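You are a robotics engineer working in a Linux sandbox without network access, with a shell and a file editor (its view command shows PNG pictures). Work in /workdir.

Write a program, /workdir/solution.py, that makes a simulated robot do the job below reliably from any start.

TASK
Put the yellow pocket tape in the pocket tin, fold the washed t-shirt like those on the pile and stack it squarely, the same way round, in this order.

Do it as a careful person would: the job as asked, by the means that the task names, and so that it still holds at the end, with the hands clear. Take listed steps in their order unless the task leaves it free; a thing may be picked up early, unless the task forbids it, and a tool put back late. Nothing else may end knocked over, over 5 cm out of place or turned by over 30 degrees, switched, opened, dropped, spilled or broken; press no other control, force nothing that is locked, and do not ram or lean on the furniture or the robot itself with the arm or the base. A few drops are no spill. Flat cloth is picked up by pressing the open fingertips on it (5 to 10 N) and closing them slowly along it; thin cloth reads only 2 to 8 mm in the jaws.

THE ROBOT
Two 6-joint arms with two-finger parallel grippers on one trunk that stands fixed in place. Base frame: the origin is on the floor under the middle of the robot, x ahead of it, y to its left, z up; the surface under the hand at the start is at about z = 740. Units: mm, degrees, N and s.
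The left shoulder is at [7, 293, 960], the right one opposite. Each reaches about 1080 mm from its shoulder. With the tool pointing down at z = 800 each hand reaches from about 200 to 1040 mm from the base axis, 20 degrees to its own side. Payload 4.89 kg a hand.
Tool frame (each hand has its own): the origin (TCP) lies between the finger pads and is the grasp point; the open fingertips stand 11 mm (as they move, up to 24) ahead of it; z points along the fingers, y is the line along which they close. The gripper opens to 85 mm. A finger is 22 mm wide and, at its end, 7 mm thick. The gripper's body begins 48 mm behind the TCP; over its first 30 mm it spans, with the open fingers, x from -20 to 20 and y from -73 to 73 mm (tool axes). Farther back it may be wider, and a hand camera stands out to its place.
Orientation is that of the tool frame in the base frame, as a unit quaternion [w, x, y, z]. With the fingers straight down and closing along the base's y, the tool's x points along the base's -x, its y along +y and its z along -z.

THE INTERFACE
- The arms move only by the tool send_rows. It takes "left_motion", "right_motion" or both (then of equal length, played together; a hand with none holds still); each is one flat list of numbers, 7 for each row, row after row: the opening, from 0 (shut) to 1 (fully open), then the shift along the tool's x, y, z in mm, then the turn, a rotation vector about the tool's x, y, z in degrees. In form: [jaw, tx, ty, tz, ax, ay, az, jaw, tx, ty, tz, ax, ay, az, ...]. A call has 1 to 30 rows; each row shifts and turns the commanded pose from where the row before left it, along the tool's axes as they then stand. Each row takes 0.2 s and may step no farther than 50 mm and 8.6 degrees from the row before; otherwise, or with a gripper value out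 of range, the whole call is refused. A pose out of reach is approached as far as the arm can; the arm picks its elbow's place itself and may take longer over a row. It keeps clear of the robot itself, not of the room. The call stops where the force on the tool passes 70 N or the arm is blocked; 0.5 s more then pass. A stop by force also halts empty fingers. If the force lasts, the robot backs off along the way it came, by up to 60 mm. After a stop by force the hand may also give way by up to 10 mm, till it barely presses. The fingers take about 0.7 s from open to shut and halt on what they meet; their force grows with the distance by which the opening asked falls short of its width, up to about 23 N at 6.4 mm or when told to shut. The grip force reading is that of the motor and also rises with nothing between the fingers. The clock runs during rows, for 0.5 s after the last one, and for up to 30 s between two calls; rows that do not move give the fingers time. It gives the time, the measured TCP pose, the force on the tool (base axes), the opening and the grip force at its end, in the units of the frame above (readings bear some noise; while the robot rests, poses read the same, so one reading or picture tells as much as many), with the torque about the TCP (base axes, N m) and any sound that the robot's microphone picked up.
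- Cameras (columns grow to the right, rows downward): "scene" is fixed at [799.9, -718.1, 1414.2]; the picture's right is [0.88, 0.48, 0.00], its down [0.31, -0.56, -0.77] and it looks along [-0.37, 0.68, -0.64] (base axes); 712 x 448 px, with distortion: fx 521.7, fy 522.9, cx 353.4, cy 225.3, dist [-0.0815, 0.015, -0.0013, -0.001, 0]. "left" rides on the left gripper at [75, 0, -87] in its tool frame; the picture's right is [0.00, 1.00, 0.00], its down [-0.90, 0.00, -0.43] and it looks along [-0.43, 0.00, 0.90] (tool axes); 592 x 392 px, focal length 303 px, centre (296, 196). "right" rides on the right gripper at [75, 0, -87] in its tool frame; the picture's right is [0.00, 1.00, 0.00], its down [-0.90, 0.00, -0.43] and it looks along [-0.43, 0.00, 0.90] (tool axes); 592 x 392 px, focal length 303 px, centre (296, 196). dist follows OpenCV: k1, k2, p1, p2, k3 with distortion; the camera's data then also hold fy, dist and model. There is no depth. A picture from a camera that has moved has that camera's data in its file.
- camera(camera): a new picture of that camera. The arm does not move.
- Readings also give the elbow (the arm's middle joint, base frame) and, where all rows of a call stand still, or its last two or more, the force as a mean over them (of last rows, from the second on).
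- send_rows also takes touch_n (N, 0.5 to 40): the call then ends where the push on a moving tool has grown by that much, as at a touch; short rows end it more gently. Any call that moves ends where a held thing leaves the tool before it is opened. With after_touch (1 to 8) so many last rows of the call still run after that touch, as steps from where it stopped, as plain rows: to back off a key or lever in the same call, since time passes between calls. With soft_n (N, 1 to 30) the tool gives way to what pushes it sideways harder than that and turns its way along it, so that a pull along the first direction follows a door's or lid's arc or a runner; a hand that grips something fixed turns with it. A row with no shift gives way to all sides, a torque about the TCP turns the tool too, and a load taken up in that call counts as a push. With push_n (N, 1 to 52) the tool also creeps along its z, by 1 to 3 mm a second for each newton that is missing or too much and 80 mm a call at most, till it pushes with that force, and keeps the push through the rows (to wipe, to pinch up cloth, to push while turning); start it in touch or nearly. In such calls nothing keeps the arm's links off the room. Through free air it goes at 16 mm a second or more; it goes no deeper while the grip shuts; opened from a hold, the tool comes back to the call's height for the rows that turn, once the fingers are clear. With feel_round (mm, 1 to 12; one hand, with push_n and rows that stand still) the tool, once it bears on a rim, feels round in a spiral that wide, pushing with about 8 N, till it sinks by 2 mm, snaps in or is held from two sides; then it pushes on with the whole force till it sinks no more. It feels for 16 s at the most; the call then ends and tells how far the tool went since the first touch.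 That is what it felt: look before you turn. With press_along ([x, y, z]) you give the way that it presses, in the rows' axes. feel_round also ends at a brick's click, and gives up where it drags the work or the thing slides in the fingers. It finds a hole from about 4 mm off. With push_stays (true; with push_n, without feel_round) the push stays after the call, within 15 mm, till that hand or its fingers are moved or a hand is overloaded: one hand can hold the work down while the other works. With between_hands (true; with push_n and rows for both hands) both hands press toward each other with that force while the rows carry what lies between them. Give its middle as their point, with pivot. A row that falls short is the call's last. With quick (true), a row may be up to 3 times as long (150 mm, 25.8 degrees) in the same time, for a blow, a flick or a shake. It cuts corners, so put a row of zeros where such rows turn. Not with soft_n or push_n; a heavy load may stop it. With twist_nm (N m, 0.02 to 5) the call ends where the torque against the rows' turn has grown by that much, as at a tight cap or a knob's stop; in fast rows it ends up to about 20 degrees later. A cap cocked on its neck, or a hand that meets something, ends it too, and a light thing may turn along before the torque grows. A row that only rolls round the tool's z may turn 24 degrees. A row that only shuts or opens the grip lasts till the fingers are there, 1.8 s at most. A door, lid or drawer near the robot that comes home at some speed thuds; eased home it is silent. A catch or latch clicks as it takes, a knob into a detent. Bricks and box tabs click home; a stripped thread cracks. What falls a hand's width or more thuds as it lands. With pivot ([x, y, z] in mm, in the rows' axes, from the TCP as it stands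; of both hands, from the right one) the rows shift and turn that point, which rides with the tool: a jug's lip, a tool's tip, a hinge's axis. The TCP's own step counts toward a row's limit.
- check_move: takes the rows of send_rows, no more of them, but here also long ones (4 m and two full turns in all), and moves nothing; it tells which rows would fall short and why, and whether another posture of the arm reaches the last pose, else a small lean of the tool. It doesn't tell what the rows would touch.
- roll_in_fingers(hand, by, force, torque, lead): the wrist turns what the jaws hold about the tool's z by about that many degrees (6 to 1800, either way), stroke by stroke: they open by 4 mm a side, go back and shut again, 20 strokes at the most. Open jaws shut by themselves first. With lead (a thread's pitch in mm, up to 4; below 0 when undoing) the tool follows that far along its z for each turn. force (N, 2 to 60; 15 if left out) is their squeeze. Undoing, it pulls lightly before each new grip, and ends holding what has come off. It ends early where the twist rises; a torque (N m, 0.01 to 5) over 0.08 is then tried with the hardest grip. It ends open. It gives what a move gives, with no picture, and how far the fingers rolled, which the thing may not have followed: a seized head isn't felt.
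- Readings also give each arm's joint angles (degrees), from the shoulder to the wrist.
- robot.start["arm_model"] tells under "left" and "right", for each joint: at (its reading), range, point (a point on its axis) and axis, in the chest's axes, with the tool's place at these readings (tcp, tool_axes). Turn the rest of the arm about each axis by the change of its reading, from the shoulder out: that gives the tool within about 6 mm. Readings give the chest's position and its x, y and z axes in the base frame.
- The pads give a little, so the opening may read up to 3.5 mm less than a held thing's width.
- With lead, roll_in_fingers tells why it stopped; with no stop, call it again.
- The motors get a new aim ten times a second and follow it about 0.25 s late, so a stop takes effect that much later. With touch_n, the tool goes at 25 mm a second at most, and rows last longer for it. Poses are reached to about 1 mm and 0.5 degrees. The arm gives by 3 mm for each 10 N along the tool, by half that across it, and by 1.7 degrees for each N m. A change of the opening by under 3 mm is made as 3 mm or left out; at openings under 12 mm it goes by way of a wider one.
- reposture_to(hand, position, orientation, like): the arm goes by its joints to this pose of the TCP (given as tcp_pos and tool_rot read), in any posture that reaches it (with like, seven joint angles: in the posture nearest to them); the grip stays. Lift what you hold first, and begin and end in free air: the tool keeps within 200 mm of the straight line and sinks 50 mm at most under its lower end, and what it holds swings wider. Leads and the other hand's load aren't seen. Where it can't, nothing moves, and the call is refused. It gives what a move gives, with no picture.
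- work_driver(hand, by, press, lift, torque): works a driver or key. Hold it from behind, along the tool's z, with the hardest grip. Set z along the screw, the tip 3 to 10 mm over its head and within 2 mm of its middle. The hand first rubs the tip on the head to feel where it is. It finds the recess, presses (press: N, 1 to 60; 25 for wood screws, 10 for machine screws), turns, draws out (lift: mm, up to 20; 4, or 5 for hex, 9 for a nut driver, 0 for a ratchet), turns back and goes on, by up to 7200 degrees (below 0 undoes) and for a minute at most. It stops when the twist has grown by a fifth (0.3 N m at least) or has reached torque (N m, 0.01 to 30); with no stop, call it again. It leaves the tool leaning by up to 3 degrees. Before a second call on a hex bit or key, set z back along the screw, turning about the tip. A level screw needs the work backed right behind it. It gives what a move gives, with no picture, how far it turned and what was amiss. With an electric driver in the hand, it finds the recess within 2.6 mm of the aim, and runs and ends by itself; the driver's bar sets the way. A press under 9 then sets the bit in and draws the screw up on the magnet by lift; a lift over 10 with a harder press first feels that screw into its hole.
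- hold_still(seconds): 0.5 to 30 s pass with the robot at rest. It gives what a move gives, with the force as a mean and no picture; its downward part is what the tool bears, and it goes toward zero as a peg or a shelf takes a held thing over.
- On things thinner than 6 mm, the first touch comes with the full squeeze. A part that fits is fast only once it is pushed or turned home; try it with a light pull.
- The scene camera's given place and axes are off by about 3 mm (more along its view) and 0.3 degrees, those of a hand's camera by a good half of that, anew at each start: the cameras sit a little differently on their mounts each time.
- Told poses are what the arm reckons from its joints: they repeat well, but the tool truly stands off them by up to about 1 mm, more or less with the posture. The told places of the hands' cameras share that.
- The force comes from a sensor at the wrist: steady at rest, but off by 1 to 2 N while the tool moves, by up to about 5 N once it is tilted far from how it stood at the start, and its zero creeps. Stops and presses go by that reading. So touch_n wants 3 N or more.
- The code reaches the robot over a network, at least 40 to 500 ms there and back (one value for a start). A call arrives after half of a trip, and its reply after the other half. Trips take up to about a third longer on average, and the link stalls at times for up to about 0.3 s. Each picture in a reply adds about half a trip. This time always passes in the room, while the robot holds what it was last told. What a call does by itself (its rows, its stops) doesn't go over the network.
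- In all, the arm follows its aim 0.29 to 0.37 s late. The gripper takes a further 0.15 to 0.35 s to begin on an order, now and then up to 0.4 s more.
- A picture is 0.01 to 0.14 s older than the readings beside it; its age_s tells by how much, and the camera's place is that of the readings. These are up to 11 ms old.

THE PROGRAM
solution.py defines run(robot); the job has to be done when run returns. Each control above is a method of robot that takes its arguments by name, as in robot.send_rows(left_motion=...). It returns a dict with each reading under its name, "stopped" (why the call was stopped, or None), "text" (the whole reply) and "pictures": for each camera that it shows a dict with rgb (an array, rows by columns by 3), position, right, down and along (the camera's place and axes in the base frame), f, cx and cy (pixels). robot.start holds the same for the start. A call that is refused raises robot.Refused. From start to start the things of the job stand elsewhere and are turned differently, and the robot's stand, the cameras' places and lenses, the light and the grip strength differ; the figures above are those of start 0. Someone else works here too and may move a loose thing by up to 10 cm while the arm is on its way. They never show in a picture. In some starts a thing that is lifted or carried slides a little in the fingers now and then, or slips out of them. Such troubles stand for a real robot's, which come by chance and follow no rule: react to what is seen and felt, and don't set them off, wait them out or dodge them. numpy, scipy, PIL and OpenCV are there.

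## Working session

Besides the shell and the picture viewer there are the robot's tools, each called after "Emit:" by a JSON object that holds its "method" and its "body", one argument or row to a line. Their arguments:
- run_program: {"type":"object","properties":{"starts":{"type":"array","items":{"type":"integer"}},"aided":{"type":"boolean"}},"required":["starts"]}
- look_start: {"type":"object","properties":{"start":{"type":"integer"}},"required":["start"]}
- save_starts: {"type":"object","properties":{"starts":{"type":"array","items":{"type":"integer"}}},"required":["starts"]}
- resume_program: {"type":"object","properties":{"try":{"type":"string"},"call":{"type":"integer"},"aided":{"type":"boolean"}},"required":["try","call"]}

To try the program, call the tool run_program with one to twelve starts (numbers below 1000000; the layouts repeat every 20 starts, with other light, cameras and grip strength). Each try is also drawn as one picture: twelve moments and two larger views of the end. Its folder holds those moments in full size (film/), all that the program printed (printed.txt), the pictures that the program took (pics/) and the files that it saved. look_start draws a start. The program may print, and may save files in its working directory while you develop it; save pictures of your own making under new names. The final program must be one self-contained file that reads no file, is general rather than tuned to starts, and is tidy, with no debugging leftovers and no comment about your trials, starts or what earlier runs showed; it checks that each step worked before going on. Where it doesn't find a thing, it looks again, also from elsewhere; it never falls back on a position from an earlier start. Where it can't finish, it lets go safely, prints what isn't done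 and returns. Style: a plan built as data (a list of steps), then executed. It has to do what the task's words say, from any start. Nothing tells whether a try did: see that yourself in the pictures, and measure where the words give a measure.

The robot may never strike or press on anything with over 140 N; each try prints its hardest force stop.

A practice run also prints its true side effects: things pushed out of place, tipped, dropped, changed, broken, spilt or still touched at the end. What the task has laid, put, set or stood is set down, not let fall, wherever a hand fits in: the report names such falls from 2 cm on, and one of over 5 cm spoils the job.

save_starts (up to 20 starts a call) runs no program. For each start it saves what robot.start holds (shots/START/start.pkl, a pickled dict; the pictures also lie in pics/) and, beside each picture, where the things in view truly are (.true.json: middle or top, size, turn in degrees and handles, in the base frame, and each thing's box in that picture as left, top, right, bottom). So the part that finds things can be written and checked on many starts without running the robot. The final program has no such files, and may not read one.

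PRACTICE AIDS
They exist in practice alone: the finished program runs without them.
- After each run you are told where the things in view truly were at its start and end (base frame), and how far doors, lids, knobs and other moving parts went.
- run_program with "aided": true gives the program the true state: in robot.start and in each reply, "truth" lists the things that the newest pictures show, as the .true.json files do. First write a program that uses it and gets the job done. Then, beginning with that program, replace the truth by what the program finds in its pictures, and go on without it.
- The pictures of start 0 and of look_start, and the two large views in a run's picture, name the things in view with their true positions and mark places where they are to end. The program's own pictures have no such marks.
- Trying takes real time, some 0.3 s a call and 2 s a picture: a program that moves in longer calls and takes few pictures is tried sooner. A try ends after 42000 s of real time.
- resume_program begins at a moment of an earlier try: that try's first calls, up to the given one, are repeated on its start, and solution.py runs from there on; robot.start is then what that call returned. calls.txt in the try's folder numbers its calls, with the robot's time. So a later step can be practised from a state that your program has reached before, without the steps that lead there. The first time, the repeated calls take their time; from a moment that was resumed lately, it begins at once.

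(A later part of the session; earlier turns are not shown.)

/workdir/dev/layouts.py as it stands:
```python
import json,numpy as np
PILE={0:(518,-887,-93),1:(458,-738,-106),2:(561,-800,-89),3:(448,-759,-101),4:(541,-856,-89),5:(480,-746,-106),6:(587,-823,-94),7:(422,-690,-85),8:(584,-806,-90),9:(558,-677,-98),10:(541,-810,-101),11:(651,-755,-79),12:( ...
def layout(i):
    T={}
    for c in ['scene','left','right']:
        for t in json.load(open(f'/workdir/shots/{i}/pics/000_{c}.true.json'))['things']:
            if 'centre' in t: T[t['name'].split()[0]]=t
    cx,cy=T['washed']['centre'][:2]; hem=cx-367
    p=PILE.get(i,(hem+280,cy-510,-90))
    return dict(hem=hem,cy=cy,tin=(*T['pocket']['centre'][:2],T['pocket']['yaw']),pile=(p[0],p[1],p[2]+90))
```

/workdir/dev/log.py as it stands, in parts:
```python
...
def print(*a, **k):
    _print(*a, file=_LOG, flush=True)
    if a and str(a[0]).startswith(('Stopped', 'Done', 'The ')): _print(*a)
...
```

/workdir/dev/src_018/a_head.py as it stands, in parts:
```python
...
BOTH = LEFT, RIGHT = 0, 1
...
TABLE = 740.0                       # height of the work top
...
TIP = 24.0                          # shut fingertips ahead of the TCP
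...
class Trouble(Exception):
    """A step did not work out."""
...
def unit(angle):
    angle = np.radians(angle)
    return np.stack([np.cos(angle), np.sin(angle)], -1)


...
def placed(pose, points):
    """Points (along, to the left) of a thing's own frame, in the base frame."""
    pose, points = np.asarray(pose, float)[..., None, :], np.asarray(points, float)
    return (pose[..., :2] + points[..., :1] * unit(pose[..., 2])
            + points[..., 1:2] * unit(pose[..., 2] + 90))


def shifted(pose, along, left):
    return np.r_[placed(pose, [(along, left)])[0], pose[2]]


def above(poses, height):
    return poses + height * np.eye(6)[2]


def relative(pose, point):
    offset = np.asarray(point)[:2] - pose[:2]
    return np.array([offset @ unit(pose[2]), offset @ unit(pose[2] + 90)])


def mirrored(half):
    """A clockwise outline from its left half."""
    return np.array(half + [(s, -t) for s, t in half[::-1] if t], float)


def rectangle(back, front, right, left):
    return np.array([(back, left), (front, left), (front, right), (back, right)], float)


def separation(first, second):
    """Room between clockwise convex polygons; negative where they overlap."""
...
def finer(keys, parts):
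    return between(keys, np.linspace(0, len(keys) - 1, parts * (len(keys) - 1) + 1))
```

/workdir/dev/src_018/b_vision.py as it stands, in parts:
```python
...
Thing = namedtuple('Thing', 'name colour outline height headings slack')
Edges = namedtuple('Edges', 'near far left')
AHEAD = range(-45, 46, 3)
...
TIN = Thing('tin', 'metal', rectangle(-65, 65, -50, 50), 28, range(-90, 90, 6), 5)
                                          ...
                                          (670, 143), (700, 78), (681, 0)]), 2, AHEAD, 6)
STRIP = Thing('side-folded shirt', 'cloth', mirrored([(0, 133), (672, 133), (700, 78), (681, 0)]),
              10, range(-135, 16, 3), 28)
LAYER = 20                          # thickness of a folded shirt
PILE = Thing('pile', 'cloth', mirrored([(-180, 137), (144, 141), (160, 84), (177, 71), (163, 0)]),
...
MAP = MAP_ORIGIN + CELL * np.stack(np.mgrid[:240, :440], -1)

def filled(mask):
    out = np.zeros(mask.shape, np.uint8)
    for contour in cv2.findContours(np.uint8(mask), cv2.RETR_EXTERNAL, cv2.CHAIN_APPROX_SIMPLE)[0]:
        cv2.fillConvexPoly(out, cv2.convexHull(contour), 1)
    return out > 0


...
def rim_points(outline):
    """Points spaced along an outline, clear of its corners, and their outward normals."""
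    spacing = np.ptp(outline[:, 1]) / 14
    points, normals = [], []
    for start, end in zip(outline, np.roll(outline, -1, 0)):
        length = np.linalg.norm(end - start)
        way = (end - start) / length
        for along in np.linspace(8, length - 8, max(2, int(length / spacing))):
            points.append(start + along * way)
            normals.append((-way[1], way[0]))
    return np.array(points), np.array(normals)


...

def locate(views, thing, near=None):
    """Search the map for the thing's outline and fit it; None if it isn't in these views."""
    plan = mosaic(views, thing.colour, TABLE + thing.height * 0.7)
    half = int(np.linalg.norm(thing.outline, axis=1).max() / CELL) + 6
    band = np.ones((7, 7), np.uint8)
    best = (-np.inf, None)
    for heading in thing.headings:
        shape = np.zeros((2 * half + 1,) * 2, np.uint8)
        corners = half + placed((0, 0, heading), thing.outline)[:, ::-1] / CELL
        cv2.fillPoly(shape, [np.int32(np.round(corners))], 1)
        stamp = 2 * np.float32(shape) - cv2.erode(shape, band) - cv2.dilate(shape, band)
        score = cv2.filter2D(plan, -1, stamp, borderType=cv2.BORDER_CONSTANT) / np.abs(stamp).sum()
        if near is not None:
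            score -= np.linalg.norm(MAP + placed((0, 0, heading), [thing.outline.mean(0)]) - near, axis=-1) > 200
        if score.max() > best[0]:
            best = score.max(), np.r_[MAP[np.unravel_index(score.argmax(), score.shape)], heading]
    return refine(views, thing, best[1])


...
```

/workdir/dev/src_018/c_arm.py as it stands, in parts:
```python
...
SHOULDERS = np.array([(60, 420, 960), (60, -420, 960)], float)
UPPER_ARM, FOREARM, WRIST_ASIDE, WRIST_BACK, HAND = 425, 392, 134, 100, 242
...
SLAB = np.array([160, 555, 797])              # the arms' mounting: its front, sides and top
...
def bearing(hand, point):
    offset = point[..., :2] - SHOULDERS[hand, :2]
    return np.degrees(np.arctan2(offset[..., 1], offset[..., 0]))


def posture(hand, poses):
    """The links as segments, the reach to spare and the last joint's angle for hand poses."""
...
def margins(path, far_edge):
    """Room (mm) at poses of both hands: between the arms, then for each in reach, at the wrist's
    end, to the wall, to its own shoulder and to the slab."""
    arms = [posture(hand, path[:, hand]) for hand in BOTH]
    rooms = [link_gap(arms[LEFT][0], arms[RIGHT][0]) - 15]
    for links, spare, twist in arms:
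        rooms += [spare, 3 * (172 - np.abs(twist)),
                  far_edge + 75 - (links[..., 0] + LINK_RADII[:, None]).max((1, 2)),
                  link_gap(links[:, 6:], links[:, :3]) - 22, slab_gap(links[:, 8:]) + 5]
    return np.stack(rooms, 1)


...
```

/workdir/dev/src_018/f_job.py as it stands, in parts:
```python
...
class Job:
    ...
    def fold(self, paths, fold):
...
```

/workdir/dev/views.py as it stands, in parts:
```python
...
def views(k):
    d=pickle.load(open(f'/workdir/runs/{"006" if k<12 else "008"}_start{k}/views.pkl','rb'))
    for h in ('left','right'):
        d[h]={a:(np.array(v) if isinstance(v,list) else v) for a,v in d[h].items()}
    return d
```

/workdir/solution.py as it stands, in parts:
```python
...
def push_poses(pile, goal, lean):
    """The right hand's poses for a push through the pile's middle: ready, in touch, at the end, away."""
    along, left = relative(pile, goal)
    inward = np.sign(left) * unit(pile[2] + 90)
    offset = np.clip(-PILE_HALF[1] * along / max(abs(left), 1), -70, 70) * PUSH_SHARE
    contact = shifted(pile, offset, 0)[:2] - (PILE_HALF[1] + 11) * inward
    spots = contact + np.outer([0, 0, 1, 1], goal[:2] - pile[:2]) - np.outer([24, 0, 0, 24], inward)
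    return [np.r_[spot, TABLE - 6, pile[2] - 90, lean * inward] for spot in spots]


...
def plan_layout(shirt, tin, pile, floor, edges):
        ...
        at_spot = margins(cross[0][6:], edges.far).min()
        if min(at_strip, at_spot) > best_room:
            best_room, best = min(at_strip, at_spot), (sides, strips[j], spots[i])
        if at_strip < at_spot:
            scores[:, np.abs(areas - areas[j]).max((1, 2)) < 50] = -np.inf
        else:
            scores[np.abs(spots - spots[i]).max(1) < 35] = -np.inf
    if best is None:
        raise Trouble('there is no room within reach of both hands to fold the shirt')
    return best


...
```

View /workdir/dev/a.png

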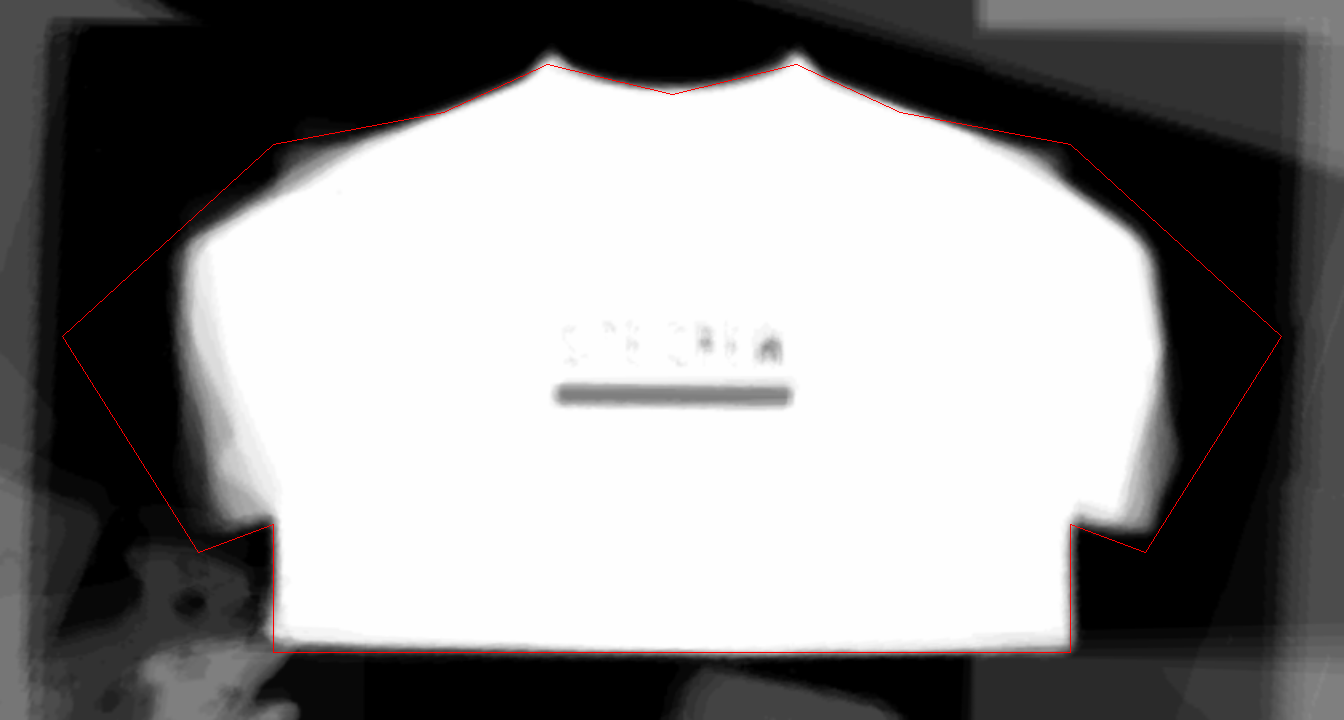

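```bash
cd /workdir/dev; cat > src/d_plan.py <<'E'
# ---------------------------------------------------------------- planning the folds

# A fold gives stations for the line from the left hand's pinch to the right one's, first in the
# frame of what is picked up and then in that of where it is laid.  A station is the line's middle
# (along, to the left, height), its turn, its rise and the fingers' roll across it.  A move is the
# station that it ends at, its step per row, and the seconds that the cloth then hangs at rest.
# The jaws begin a pinch at `opening`; they read `thickness` at least if it caught every layer.
Fold = namedtuple('Fold', 'span lift lay moves opening thickness')
CROSS_FOLD = Fold(span=430,
                  lift=[(CREASE, 0, 2, -90, 0, 0), (CREASE, 0, 400, -90, 0, 0)],
                  lay=[(705, 0, 372, -90, 0, 10), (373, 0, 35, -90, 0, 10), (353, 0, 12, -90, 0, 10)],
                  moves=[(1, 35, 0), (2, 35, 1.5), (4, 25, 0)], opening=0.5, thickness=1.5)
# The hands go out to the right and come back, which makes the right fold.  Where they turn, the
# crease's end is held lower and nearer the collar: slack, it kinks cleanly instead of rucking.
SIDE_FOLDS = Fold(span=260,
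                  lift=[(498, 132, 4, 0, 0, 0), (498, 32, 503, 0, 0, 0)],
                  lay=[(-15, 80, 503, 0, 0, 0), (5, -188, 221, 0, 16, 0), (5, -128, 214, 0, 16, 0),
                       (-15, 84, 24, 0, 0, 0), (-15, 109, 18, 0, 0, 0)],
                  moves=[(1, 40, 0), (2, 35, 1.5), (6, 47, 0)], opening=0.7, thickness=5.3)
LEG = 4                             # poses of a path from one station to the next
PILE_TOP = TABLE + 3 * LAYER
PILE_HALF = np.array([186.0, 143.0])
FOLDED_BODY = rectangle(CREASE, 660, -BODY_HALF, BODY_HALF)
FOLDED_AREA = mirrored([(CREASE - 5, 255), (405, 305), (590, 310), (660, 245), (705, 78)])


def stations(pose, table, floor):
    """A fold's stations in the base frame, for one pose or many."""
    table = np.array(table, float)
    rows = np.broadcast_to(table, np.shape(pose)[:-1] + table.shape).copy()
    rows[..., :2] = placed(pose, table)
    rows[..., 2] += floor
    rows[..., 3] += np.asarray(pose)[..., 2:]
    return rows


def fingertips(rows, span):
    half = np.concatenate([unit(rows[..., 3]) * span, rows[..., 4:5]], -1) / 2
    return np.stack([rows[..., :3] - half, rows[..., :3] + half], -2)


def lean_limit(z):
    return np.clip(28 + (z - TABLE) / 11, 28, 60)


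def rough_room(rows, span, far_edge):
    """Room over a set of stations: in reach with the hands leaning out, to the slab and to the wall."""
    tips = fingertips(rows, span)
    offset = tips - SHOULDERS
    distance = np.linalg.norm(offset[..., :2], axis=-1)
    z = tips[..., 2]
    in_line = np.abs((offset[..., :2] * unit(rows[..., 3:4])).sum(-1)) / distance
    rise = np.radians(np.where(z < TABLE + 8, 22 * in_line, lean_limit(z) - 4)) - np.arctan2(HAND + TIP, WRIST_BACK)
    hand = np.hypot(HAND + TIP, WRIST_BACK)
    out = np.sqrt((UPPER_ARM + FOREARM) ** 2 - (offset[..., 2] - hand * np.sin(rise)) ** 2) + hand * np.cos(rise)
    return np.min([np.hypot(out, WRIST_ASIDE) - distance, distance - 280, tips[..., 0] - SLAB[0] - 40,
                   far_edge + 30 - tips[..., 0]], (0, -1, -2))


def plan_fold(source, target, fold, floor, far_edge):
    """Paths of both hands that make a fold, the one with the most room first."""
    rows = np.vstack([stations(source, fold.lift, TABLE), stations(target, fold.lay, floor)])
    dense = finer(rows, LEG)
    tips = fingertips(dense, fold.span)
    line = dense[:, 3, None, None]
    firm = np.where(rows[:, 2] < floor + 60, 0.3, 0.04)[:, None, None, None] * [1, 1, 3]

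    def paths(turns, flips):
        """Turns are pitch along the line, roll across it and skew, by station, variant and hand."""
        turns = turns.copy()
        turns[0, ..., 1] = 0                # both fingertips must meet the cloth together
        turns = finer(turns, LEG)
        lean = turns[..., :1] * unit(line) + turns[..., 1:2] * unit(line + 90)
        return np.concatenate([np.broadcast_to(tips[:, None], turns.shape),
                               (line + flips + turns[..., 2])[..., None], lean], -1)

    def costs(variants, flips):
        turns = variants.reshape(-1, len(rows), 2, 3).swapaxes(0, 1)
        poses = paths(turns, flips)
        poses = np.r_[above(poses[:1], 45), poses[::2]]
        room = margins(poses.reshape(-1, 2, 6), far_edge).reshape(*poses.shape[:2], -1)
        steep = np.linalg.norm(poses[..., 4:], axis=-1) - lean_limit(poses[..., 2])
        wanted = np.stack(np.broadcast_arrays(turns[0, ..., 0], rows[:, 5, None, None], 0), -1)
        terms = (np.maximum(0, 25 - room), 2 * np.maximum(0, steep), firm * (turns - wanted),
                 0.3 * turns[:1, ..., 0], 0.05 * np.diff(turns, axis=0))
        return np.hstack([term.swapaxes(0, 1).reshape(turns.shape[1], -1) for term in terms])

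    def slopes(turns, flips):
        return (costs(turns + 0.01 * np.eye(len(turns)), flips) - costs(turns, flips)).T / 0.01

    choices = []
    for hand in BOTH:
        twists = {flip: np.abs(dense[:, 3] + flip - bearing(hand, tips[:, hand])).max() for flip in (0, 180, -180)}
        choices.append([flip for flip in twists if twists[flip] <= max(150, min(twists.values()) + 20)])
    fits = []
    for flips, pitch in itertools.product(itertools.product(*choices), (0, -22)):
        start = np.zeros((len(rows), 2, 3))
        start[:2, :, 0] = pitch, -pitch
        fit = least_squares(lambda turns, flips: costs(turns, flips)[0], start.ravel(), slopes,
                            args=(flips,), x_scale=10, ftol=0.01, max_nfev=30)
        fits.append((fit.cost, paths(fit.x.reshape(-1, 1, 2, 3), flips)[:, 0]))
    return [path for _, path in sorted(fits, key=lambda fit: fit[0])]


def push_poses(pile, goal, lean):
    """The right hand's poses for a push through the pile's middle: ready, in touch, at the end, away."""
    along, left = relative(pile, goal)
    inward = np.sign(left) * unit(pile[2] + 90)
    offset = 0.85 * np.clip(-PILE_HALF[1] * along / max(abs(left), 1), -70, 70)
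    contact = shifted(pile, offset, 0)[:2] - (PILE_HALF[1] + 11) * inward
    spots = contact + np.outer([0, 0, 1, 1], goal[:2] - pile[:2]) - np.outer([24, 0, 0, 24], inward)
    return [np.r_[spot, TABLE - 6, pile[2] - 90, lean * inward] for spot in spots]


def swept_by(pile, goal):
    """The area that the pile passes over."""
    length, width = PILE_HALF
    corners = placed([pile, goal], rectangle(-length, length + 15, -width, width)).reshape(-1, 2)
    return corners[ConvexHull(corners).vertices[::-1]]


def shirt_places(tin, edges):
    """Where the shirt might lie between its folds, and the room that each place roughly leaves."""
    grid = np.stack(np.meshgrid(np.arange(edges.near + 150, edges.far - 130, 12), np.arange(-500, 500, 16),
                                np.arange(-112, 49, 8)), -1).reshape(-1, 3)
    places = np.c_[placed(grid, [-FOLDED_BODY.mean(0)])[:, 0], grid[:, 2]]
    x, y = placed(places, FOLDED_BODY).T
    rooms = np.min([separation(placed(places, FOLDED_AREA), tin),
                    x.min(0) - edges.near + 20, edges.far + 20 - x.max(0), edges.left + 20 - y.max(0),
                    rough_room(stations(places, CROSS_FOLD.lay, TABLE), CROSS_FOLD.span, edges.far),
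                    rough_room(stations(places, SIDE_FOLDS.lift, TABLE), SIDE_FOLDS.span, edges.far)], 0)
    return places[rooms > 5], rooms[rooms > 5]


def pile_spots(pile, tin, edges):
    """Where the pile might be slid, the room that this roughly leaves, and what speaks against it."""
    for left, skew in [(0, 0), *itertools.product(range(40, 860, 20), range(-16, 28, 4))]:
        spot = shifted(pile, -left * np.tan(np.radians(skew)), left)
        room = rough_room(stations(spot, SIDE_FOLDS.lay, PILE_TOP), SIDE_FOLDS.span, edges.far)
        if left:
            swept = swept_by(pile, spot)
            room = min(room, swept[:, 0].min() - max(edges.near - 70, SLAB[0]), separation(swept, tin) - 40,
                       15 + posture(RIGHT, np.array(push_poses(pile, spot, 0)))[1].min())
        if room > 5:
            yield spot, min(room, 45), 0.015 * left + 0.03 * skew ** 2


def plan_layout(shirt, tin, pile, edges):
    """Paths for the cross fold, where it lays the shirt, and where the pile stands for the side folds."""
    tin = placed(tin, TIN.outline)
    places, rooms = shirt_places(tin, edges)
    areas = placed(places, FOLDED_AREA)
    spots, scores = [], []
    for spot, room, drawback in pile_spots(pile, tin, edges):
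        clear = separation(areas, swept_by(pile, spot))
        spots.append(spot)
        scores.append(np.where(clear > 12, np.minimum(room, np.minimum(rooms, clear)), -np.inf)
                      + 0.02 * np.minimum(rooms, 100) - drawback)
    spots, scores = np.array(spots), np.array(scores)
    best_room, best = 3, None
    for _ in range(20):
        if best_room > 18 or not np.isfinite(scores).any():
            break
        i, j = np.unravel_index(scores.argmax(), scores.shape)
        cross = plan_fold(shirt, places[j], CROSS_FOLD, TABLE, edges.far)
        sides = plan_fold(places[j], spots[i], SIDE_FOLDS, PILE_TOP, edges.far)[0]
        at_place = margins(np.r_[cross[0], sides[:LEG + 2]], edges.far).min()
        at_spot = margins(sides[LEG + 2:], edges.far).min()
        if min(at_place, at_spot) > best_room:
            best_room, best = min(at_place, at_spot), (cross, places[j], spots[i])
        if at_place < at_spot:
            scores[:, np.abs(areas - areas[j]).max((1, 2)) < 50] = -np.inf
        else:
            scores[np.abs(spots - spots[i]).max(1) < 25] = -np.inf
    if best is None:
        raise Trouble('there is no room within reach of both hands to fold the shirt')
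    return best


E
python - <<'E'
s=open('src/b_vision.py').read()
a=s.index("STRIP = Thing("); b=s.index("LAYER = 20")
s=s[:a]+'''BODY_HALF = 249                     # from the shirt's middle to its side seam
CREASE = 338                        # from its hem to the cross fold
FOLDED = Thing('half-folded shirt', 'cloth', mirrored([(CREASE - 2, 249), (408, 249), (408, 290), (585, 302),
                                                       (636, 225), (666, 143), (697, 78), (680, 0)]), 6, AHEAD, 14)
'''+s[b:]
s=s.replace('''    """Points spaced along an outline, clear of its corners, and their outward normals."""
    spacing = np.ptp(outline[:, 1]) / 14
''','''    """Points spaced along an outline, clear of its corners and of sleeves, and their outward normals."""
    spacing = min(22, np.ptp(outline[:, 1]) / 14)
''').replace('''            points.append(start + along * way)
            normals.append((-way[1], way[0]))
''','''            if abs(start[1] + along * way[1]) <= BODY_HALF:
                points.append(start + along * way)
                normals.append((-way[1], way[0]))
''')
s=s.replace('''def locate(views, thing, near=None):
    """Search the map for the thing's outline and fit it; None if it isn't in these views."""''','''def locate(views, thing, near=None):
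    """Search the map for the thing's outline, near a pose if one is given; None if it doesn't show."""''')
s=s.replace("    for heading in thing.headings:\n","    for heading in np.add(thing.headings, 0 if near is None else near[2]):\n")
s=s.replace('''            score -= np.linalg.norm(MAP + placed((0, 0, heading), [thing.outline.mean(0)]) - near, axis=-1) > 200
''','''            score -= np.linalg.norm(MAP + middle(thing, (0, 0, heading)) - middle(thing, near), axis=-1) > 200
''')
s=s.replace('''def filled(mask):''','''def middle(thing, pose):
    return placed(pose, [(thing.outline.min(0) + thing.outline.max(0)) / 2])[0]


def filled(mask):''')
open('src/b_vision.py','w').write(s)
E
cat > test_plan.py <<'E'
import sys,pickle,time
exec(''.join(open(f'/workdir/dev/src/{f}.py').read() for f in ('a_head','b_vision','c_arm','d_plan')))
from layouts import layout
np.set_printoptions(linewidth=200,suppress=True)
def rand(k):
    g=np.random.default_rng(k); hem=g.choice([238,288,338,388],p=[.3,.3,.3,.1]); cy=g.choice([-140,-190,-240,-290,-340],p=[.15,.3,.3,.15,.1]); u=g.uniform
    return dict(hem=float(hem),cy=float(cy),tin=(hem+u(170,350),cy+u(325,500),u(-36,36)),pile=(hem+u(175,320),cy-u(475,590),u(-20,20)))
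_pf=plan_fold; N=[0]
def plan_fold(*a): N[0]+=1; return _pf(*a)
for k in map(int,sys.argv[1:]):
    L=layout(k) if k<20 else rand(k); t0=time.time(); N[0]=0
    shirt=np.array([L['hem'],L['cy'],0.]); pile=np.array(L['pile'],float); far=L['hem']+757; tin=np.array(L['tin'],float)
    try: cross,place,spot=plan_layout(shirt,tin,pile,Edges(L['hem']-35,far,L['cy']+735))
    except Trouble as e: print(k,{a:np.round(b).tolist() for a,b in L.items()},'none',N[0]//2,flush=True); continue
    n=N[0]//2; t=time.time()-t0; sides=plan_fold(place,spot,SIDE_FOLDS,800,far)[0]; r=relative(pile,spot); A=placed(place,FOLDED_AREA)
    print(k,'half',np.round(middle(FOLDED,place)),place[2],'left %.0f skew %.0f'%(r[1],np.degrees(np.arctan2(-r[0],r[1]))),'spot',np.round(spot),'min',[round(margins(P,far).min()) for P in (cross[0],sides)],'clear %.0f %.0f'%(separation(A,placed(tin,TIN.outline)),separation(A,swept_by(pile,spot))),'n',n,'t %.0f'%t,flush=True)
E
export OMP_NUM_THREADS=1; (python test_plan.py 0 1 2 3 4 5 6 7 8 9 > o0.txt 2>&1 & python test_plan.py 10 11 12 13 14 15 16 17 18 19 > o1.txt 2>&1; wait); cat o0.txt o1.txt
```

```text
0 {'hem': 238.0, 'cy': -340.0, 'tin': [586.0, 75.0, 32.0], 'pile': [518, -887, -3]} none 0
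1 half [630. -69.] -88.0 left 300 skew 8 spot [ 500. -438.  -16.] min [25, 25] clear 42 35 n 1 t 10
2 half [521. -37.] -96.0 left 400 skew 8 spot [ 498. -401.    1.] min [20, 25] clear 19 24 n 1 t 7
3 half [687. -19.] -56.0 left 320 skew 8 spot [ 465. -436.  -11.] min [25, 25] clear 31 35 n 1 t 9
4 half [ 866. -258.] 8.0 left 440 skew 12 spot [ 440. -418.    1.] min [25, 20] clear 91 20 n 5 t 57
5 half [615. -69.] -96.0 left 300 skew 16 spot [ 480. -434.  -16.] min [25, 25] clear 47 45 n 1 t 9
6 half [ 852. -130.] 8.0 left 380 skew 24 spot [ 445. -432.   -4.] min [25, 22] clear 20 12 n 1 t 18
7 half [778. -66.] 8.0 left 340 skew 0 spot [ 392. -351.    5.] min [25, 22] clear 35 30 n 2 t 30
8 half [751. 251.] -96.0 left 440 skew -0 spot [ 584. -366.    0.] min [22, 21] clear 7 279 n 3 t 31
9 half [658. -69.] -88.0 left 260 skew 8 spot [ 558. -414.   -8.] min [25, 25] clear 9 13 n 2 t 15
10 half [617. -53.] -96.0 left 380 skew 16 spot [ 507. -416.  -11.] min [22, 21] clear 48 40 n 1 t 9
11 {'hem': 388.0, 'cy': -190.0, 'tin': [662.0, 255.0, -32.0], 'pile': [651, -755, 11]} none 0
12 half [ 852. -164.] 0.0 left 420 skew 4 spot [ 430. -388.    3.] min [25, 22] clear 76 23 n 3 t 41
13 half [660. -53.] -80.0 left 200 skew 4 spot [ 508. -408.   -3.] min [25, 24] clear 31 18 n 3 t 35
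14 half [ 854. -258.] 8.0 left 400 skew 4 spot [ 460. -390.    4.] min [25, 24] clear 99 15 n 5 t 58
15 half [572.  27.] -88.0 left 280 skew 4 spot [ 445. -373.    6.] min [24, 25] clear 83 49 n 2 t 15
16 half [658. -21.] -88.0 left 300 skew 12 spot [ 501. -393.   -6.] min [25, 22] clear 41 45 n 1 t 7
17 {'hem': 338.0, 'cy': -340.0, 'tin': [550.0, 147.0, 9.0], 'pile': [649, -924, -13]} none 0
18 half [ 866. -143.] 16.0 left 420 skew 20 spot [ 450. -358.    1.] min [25, 8] clear 28 22 n 4 t 47
19 half [ 816. -191.] 16.0 left 500 skew -0 spot [ 427. -360.   21.] min [25, 25] clear 17 18 n 3 t 40
```

```bash
cd /workdir/dev; python - <<'E'
s=open('src/d_plan.py').read()
s=s.replace('''(-15, 80, 503, 0, 0, 0), (5, -188, 221, 0, 16, 0), (5, -128, 214, 0, 16, 0),
                       (-15, 84, 24, 0, 0, 0), (-15, 109, 18, 0, 0, 0)]''','''(-15, 80, 503, 0, 0, 0), (0, -145, 260, 0, 12, 0), (0, -90, 222, 0, 12, 0),
                       (-15, 40, 34, 0, 0, 0), (-15, 109, 18, 0, 0, 0)]''').replace("far_edge + 30 - tips","far_edge + 62 - tips")
open('src/d_plan.py','w').write(s)
s=open('src/c_arm.py').read()
s=s.replace("far_edge + 75 -","far_edge + 90 -")
open('src/c_arm.py','w').write(s)
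E
cat > t8.py <<'E'
import sys
exec(open('test_plan.py').read().split("_pf=")[0])
ims=[]
for k in map(int,sys.argv[1:]):
    L=layout(k) if k<20 else rand(k); pile=np.array(L['pile'],float); far=L['hem']+757; E=Edges(L['hem']-35,far,L['cy']+735); tin=placed(np.array(L['tin'],float),TIN.outline)
    places,rooms=shirt_places(tin,E); A=placed(places,FOLDED_AREA); best=[]
    for spot,room,d in pile_spots(pile,tin,E):
        c=separation(A,swept_by(pile,spot)); sc=np.minimum(c,np.minimum(rooms,room)); j=sc.argmax(); best.append((sc[j],spot,places[j],room,rooms[j],c[j]))
    best.sort(key=lambda b:-b[0]); b=best[0]; print(k,[np.round(x) for x in b])
    im=np.full((440,640,3),255,np.uint8); px=lambda P:np.int32(np.c_[(550-P[:,1])/2.6,(1250-P[:,0])/2.6])
    for P,c in ((rectangle(E.near,E.far,-1200,E.left),(200,120,0)),(tin,(0,0,0)),(swept_by(pile,b[1]),(0,160,0)),(placed(b[2],FOLDED_AREA),(0,100,255))): cv2.polylines(im,[px(P)],True,c,1)
    for p in px(placed(places,[(500,0)])[:,0]): im[p[1],p[0]]=(0,0,255)
    ims.append(im)
cv2.imwrite('a.png',np.vstack([np.hstack(ims[:2]),np.hstack(ims[2:4])]))
E
python t8.py 0 11 17 18
```

```text
0 [np.float64(14.0), array([ 387., -460.,   -3.]), array([ 293., -414.,   16.]), np.float64(34.0), np.float64(19.0), np.float64(14.0)]
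11 [np.float64(14.0), array([ 507., -416.,   11.]), array([536., 471., -80.]), np.float64(14.0), np.float64(17.0), np.float64(18.0)]
17 [np.float64(12.0), array([ 561., -473.,  -13.]), array([592., 399., -88.]), np.float64(17.0), np.float64(18.0), np.float64(12.0)]
18 [np.float64(27.0), array([ 453., -438.,    1.]), array([ 357., -367.,   24.]), np.float64(31.0), np.float64(27.0), np.float64(30.0)]
```

View /workdir/dev/a.png

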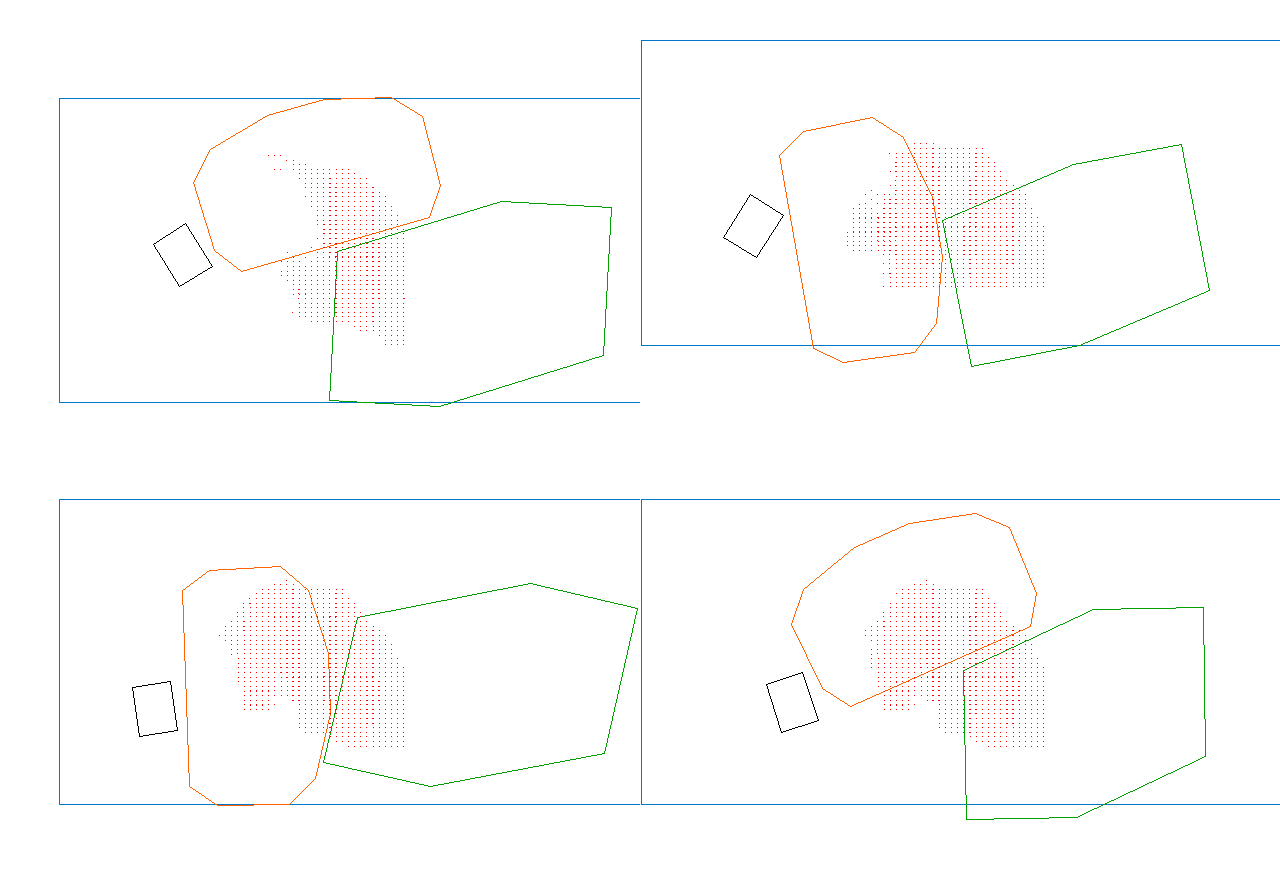

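```bash
cd /workdir/dev; python - <<'E'
s=open('src/d_plan.py').read()
s=s.replace("rooms = np.min([separation(placed(places, FOLDED_AREA), tin),","rooms = np.min([separation(placed(places, FOLDED_AREA), tin) + BRUSH,")
s=s.replace("clear = separation(areas, swept_by(pile, spot))","clear = separation(areas, swept_by(pile, spot)) + BRUSH")
s=s.replace("np.where(clear > 12, np.minimum(room, np.minimum(rooms, clear)), -np.inf)\n                      + 0.02 * np.minimum(rooms, 100) - drawback)",
 "np.where(clear > 5, np.minimum(room, np.minimum(rooms, clear)), -np.inf)\n                      + 0.04 * (np.minimum(rooms, 70) + np.minimum(clear, 70)) - drawback)")
s=s.replace("PILE_TOP = ","BRUSH = 15                          # by so much the cloth's edge may meet the tin or the pile\nPILE_TOP = ")
s=s.replace("max(edges.near - 70, SLAB[0])","max(edges.near - 100, SLAB[0])")
open('src/d_plan.py','w').write(s)
E
export OMP_NUM_THREADS=1; (python test_plan.py 0 1 2 3 4 5 6 7 8 9 > o0.txt 2>&1 & python test_plan.py 10 11 12 13 14 15 16 17 18 19 > o1.txt 2>&1; wait); cat o0.txt o1.txt
```

```text
0 half [ 814. -242.] 8.0 left 460 skew 20 spot [ 375. -419.   -3.] min [25, 20] clear 15 13 n 2 t 26
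1 half [606. -69.] -88.0 left 280 skew 4 spot [ 516. -463.  -16.] min [25, 25] clear 41 49 n 1 t 8
2 half [632. -53.] -88.0 left 380 skew 8 spot [ 501. -421.    1.] min [25, 25] clear 24 32 n 2 t 14
3 half [675. -35.] -56.0 left 300 skew 4 spot [ 485. -461.  -11.] min [25, 25] clear 38 37 n 1 t 11
4 half [ 842. -191.] 16.0 left 480 skew 12 spot [ 431. -378.    1.] min [25, 24] clear 31 32 n 2 t 22
5 half [618. -53.] -88.0 left 300 skew 4 spot [ 543. -452.  -16.] min [25, 25] clear 38 50 n 2 t 12
6 half [ 593. -117.] -96.0 left 360 skew 20 spot [ 481. -455.   -4.] min [25, 25] clear 12 10 n 1 t 7
7 half [622. -37.] -72.0 left 260 skew -4 spot [ 417. -429.    5.] min [25, 24] clear 29 29 n 1 t 9
8 half [ 866. -255.] 16.0 left 360 skew 20 spot [ 453. -446.    0.] min [25, 21] clear 14 15 n 2 t 26
9 half [595. -85.] -96.0 left 240 skew 8 spot [ 558. -435.   -8.] min [25, 23] clear 17 17 n 1 t 9
10 half [632. -37.] -88.0 left 400 skew 4 spot [ 590. -412.  -11.] min [25, 19] clear 40 31 n 1 t 9
11 half [624. -21.] -88.0 left 380 skew 12 spot [ 499. -397.   11.] min [21, 25] clear 14 10 n 2 t 10
12 half [ 840. -146.] 8.0 left 420 skew 4 spot [ 430. -388.    3.] min [25, 23] clear 51 44 n 2 t 23
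13 half [636. -53.] -80.0 left 180 skew 4 spot [ 508. -428.   -3.] min [25, 24] clear 27 36 n 1 t 9
14 half [ 854. -191.] 16.0 left 360 skew 4 spot [ 466. -430.    4.] min [25, 23] clear 45 29 n 3 t 40
15 half [560.  -5.] -88.0 left 240 skew 0 spot [ 469. -410.    6.] min [25, 25] clear 115 57 n 1 t 10
16 half [634. -21.] -88.0 left 280 skew 4 spot [ 543. -417.   -6.] min [20, 25] clear 40 63 n 2 t 13
17 half [ 610. -101.] -88.0 left 440 skew 20 spot [ 592. -459.  -13.] min [25, 25] clear 9 7 n 1 t 6
18 half [650. -69.] -72.0 left 340 skew 12 spot [ 532. -436.    1.] min [25, 23] clear 4 14 n 4 t 37
19 half [ 840. -130.] 8.0 left 480 skew -0 spot [ 434. -379.   21.] min [25, 20] clear 22 32 n 1 t 16
```

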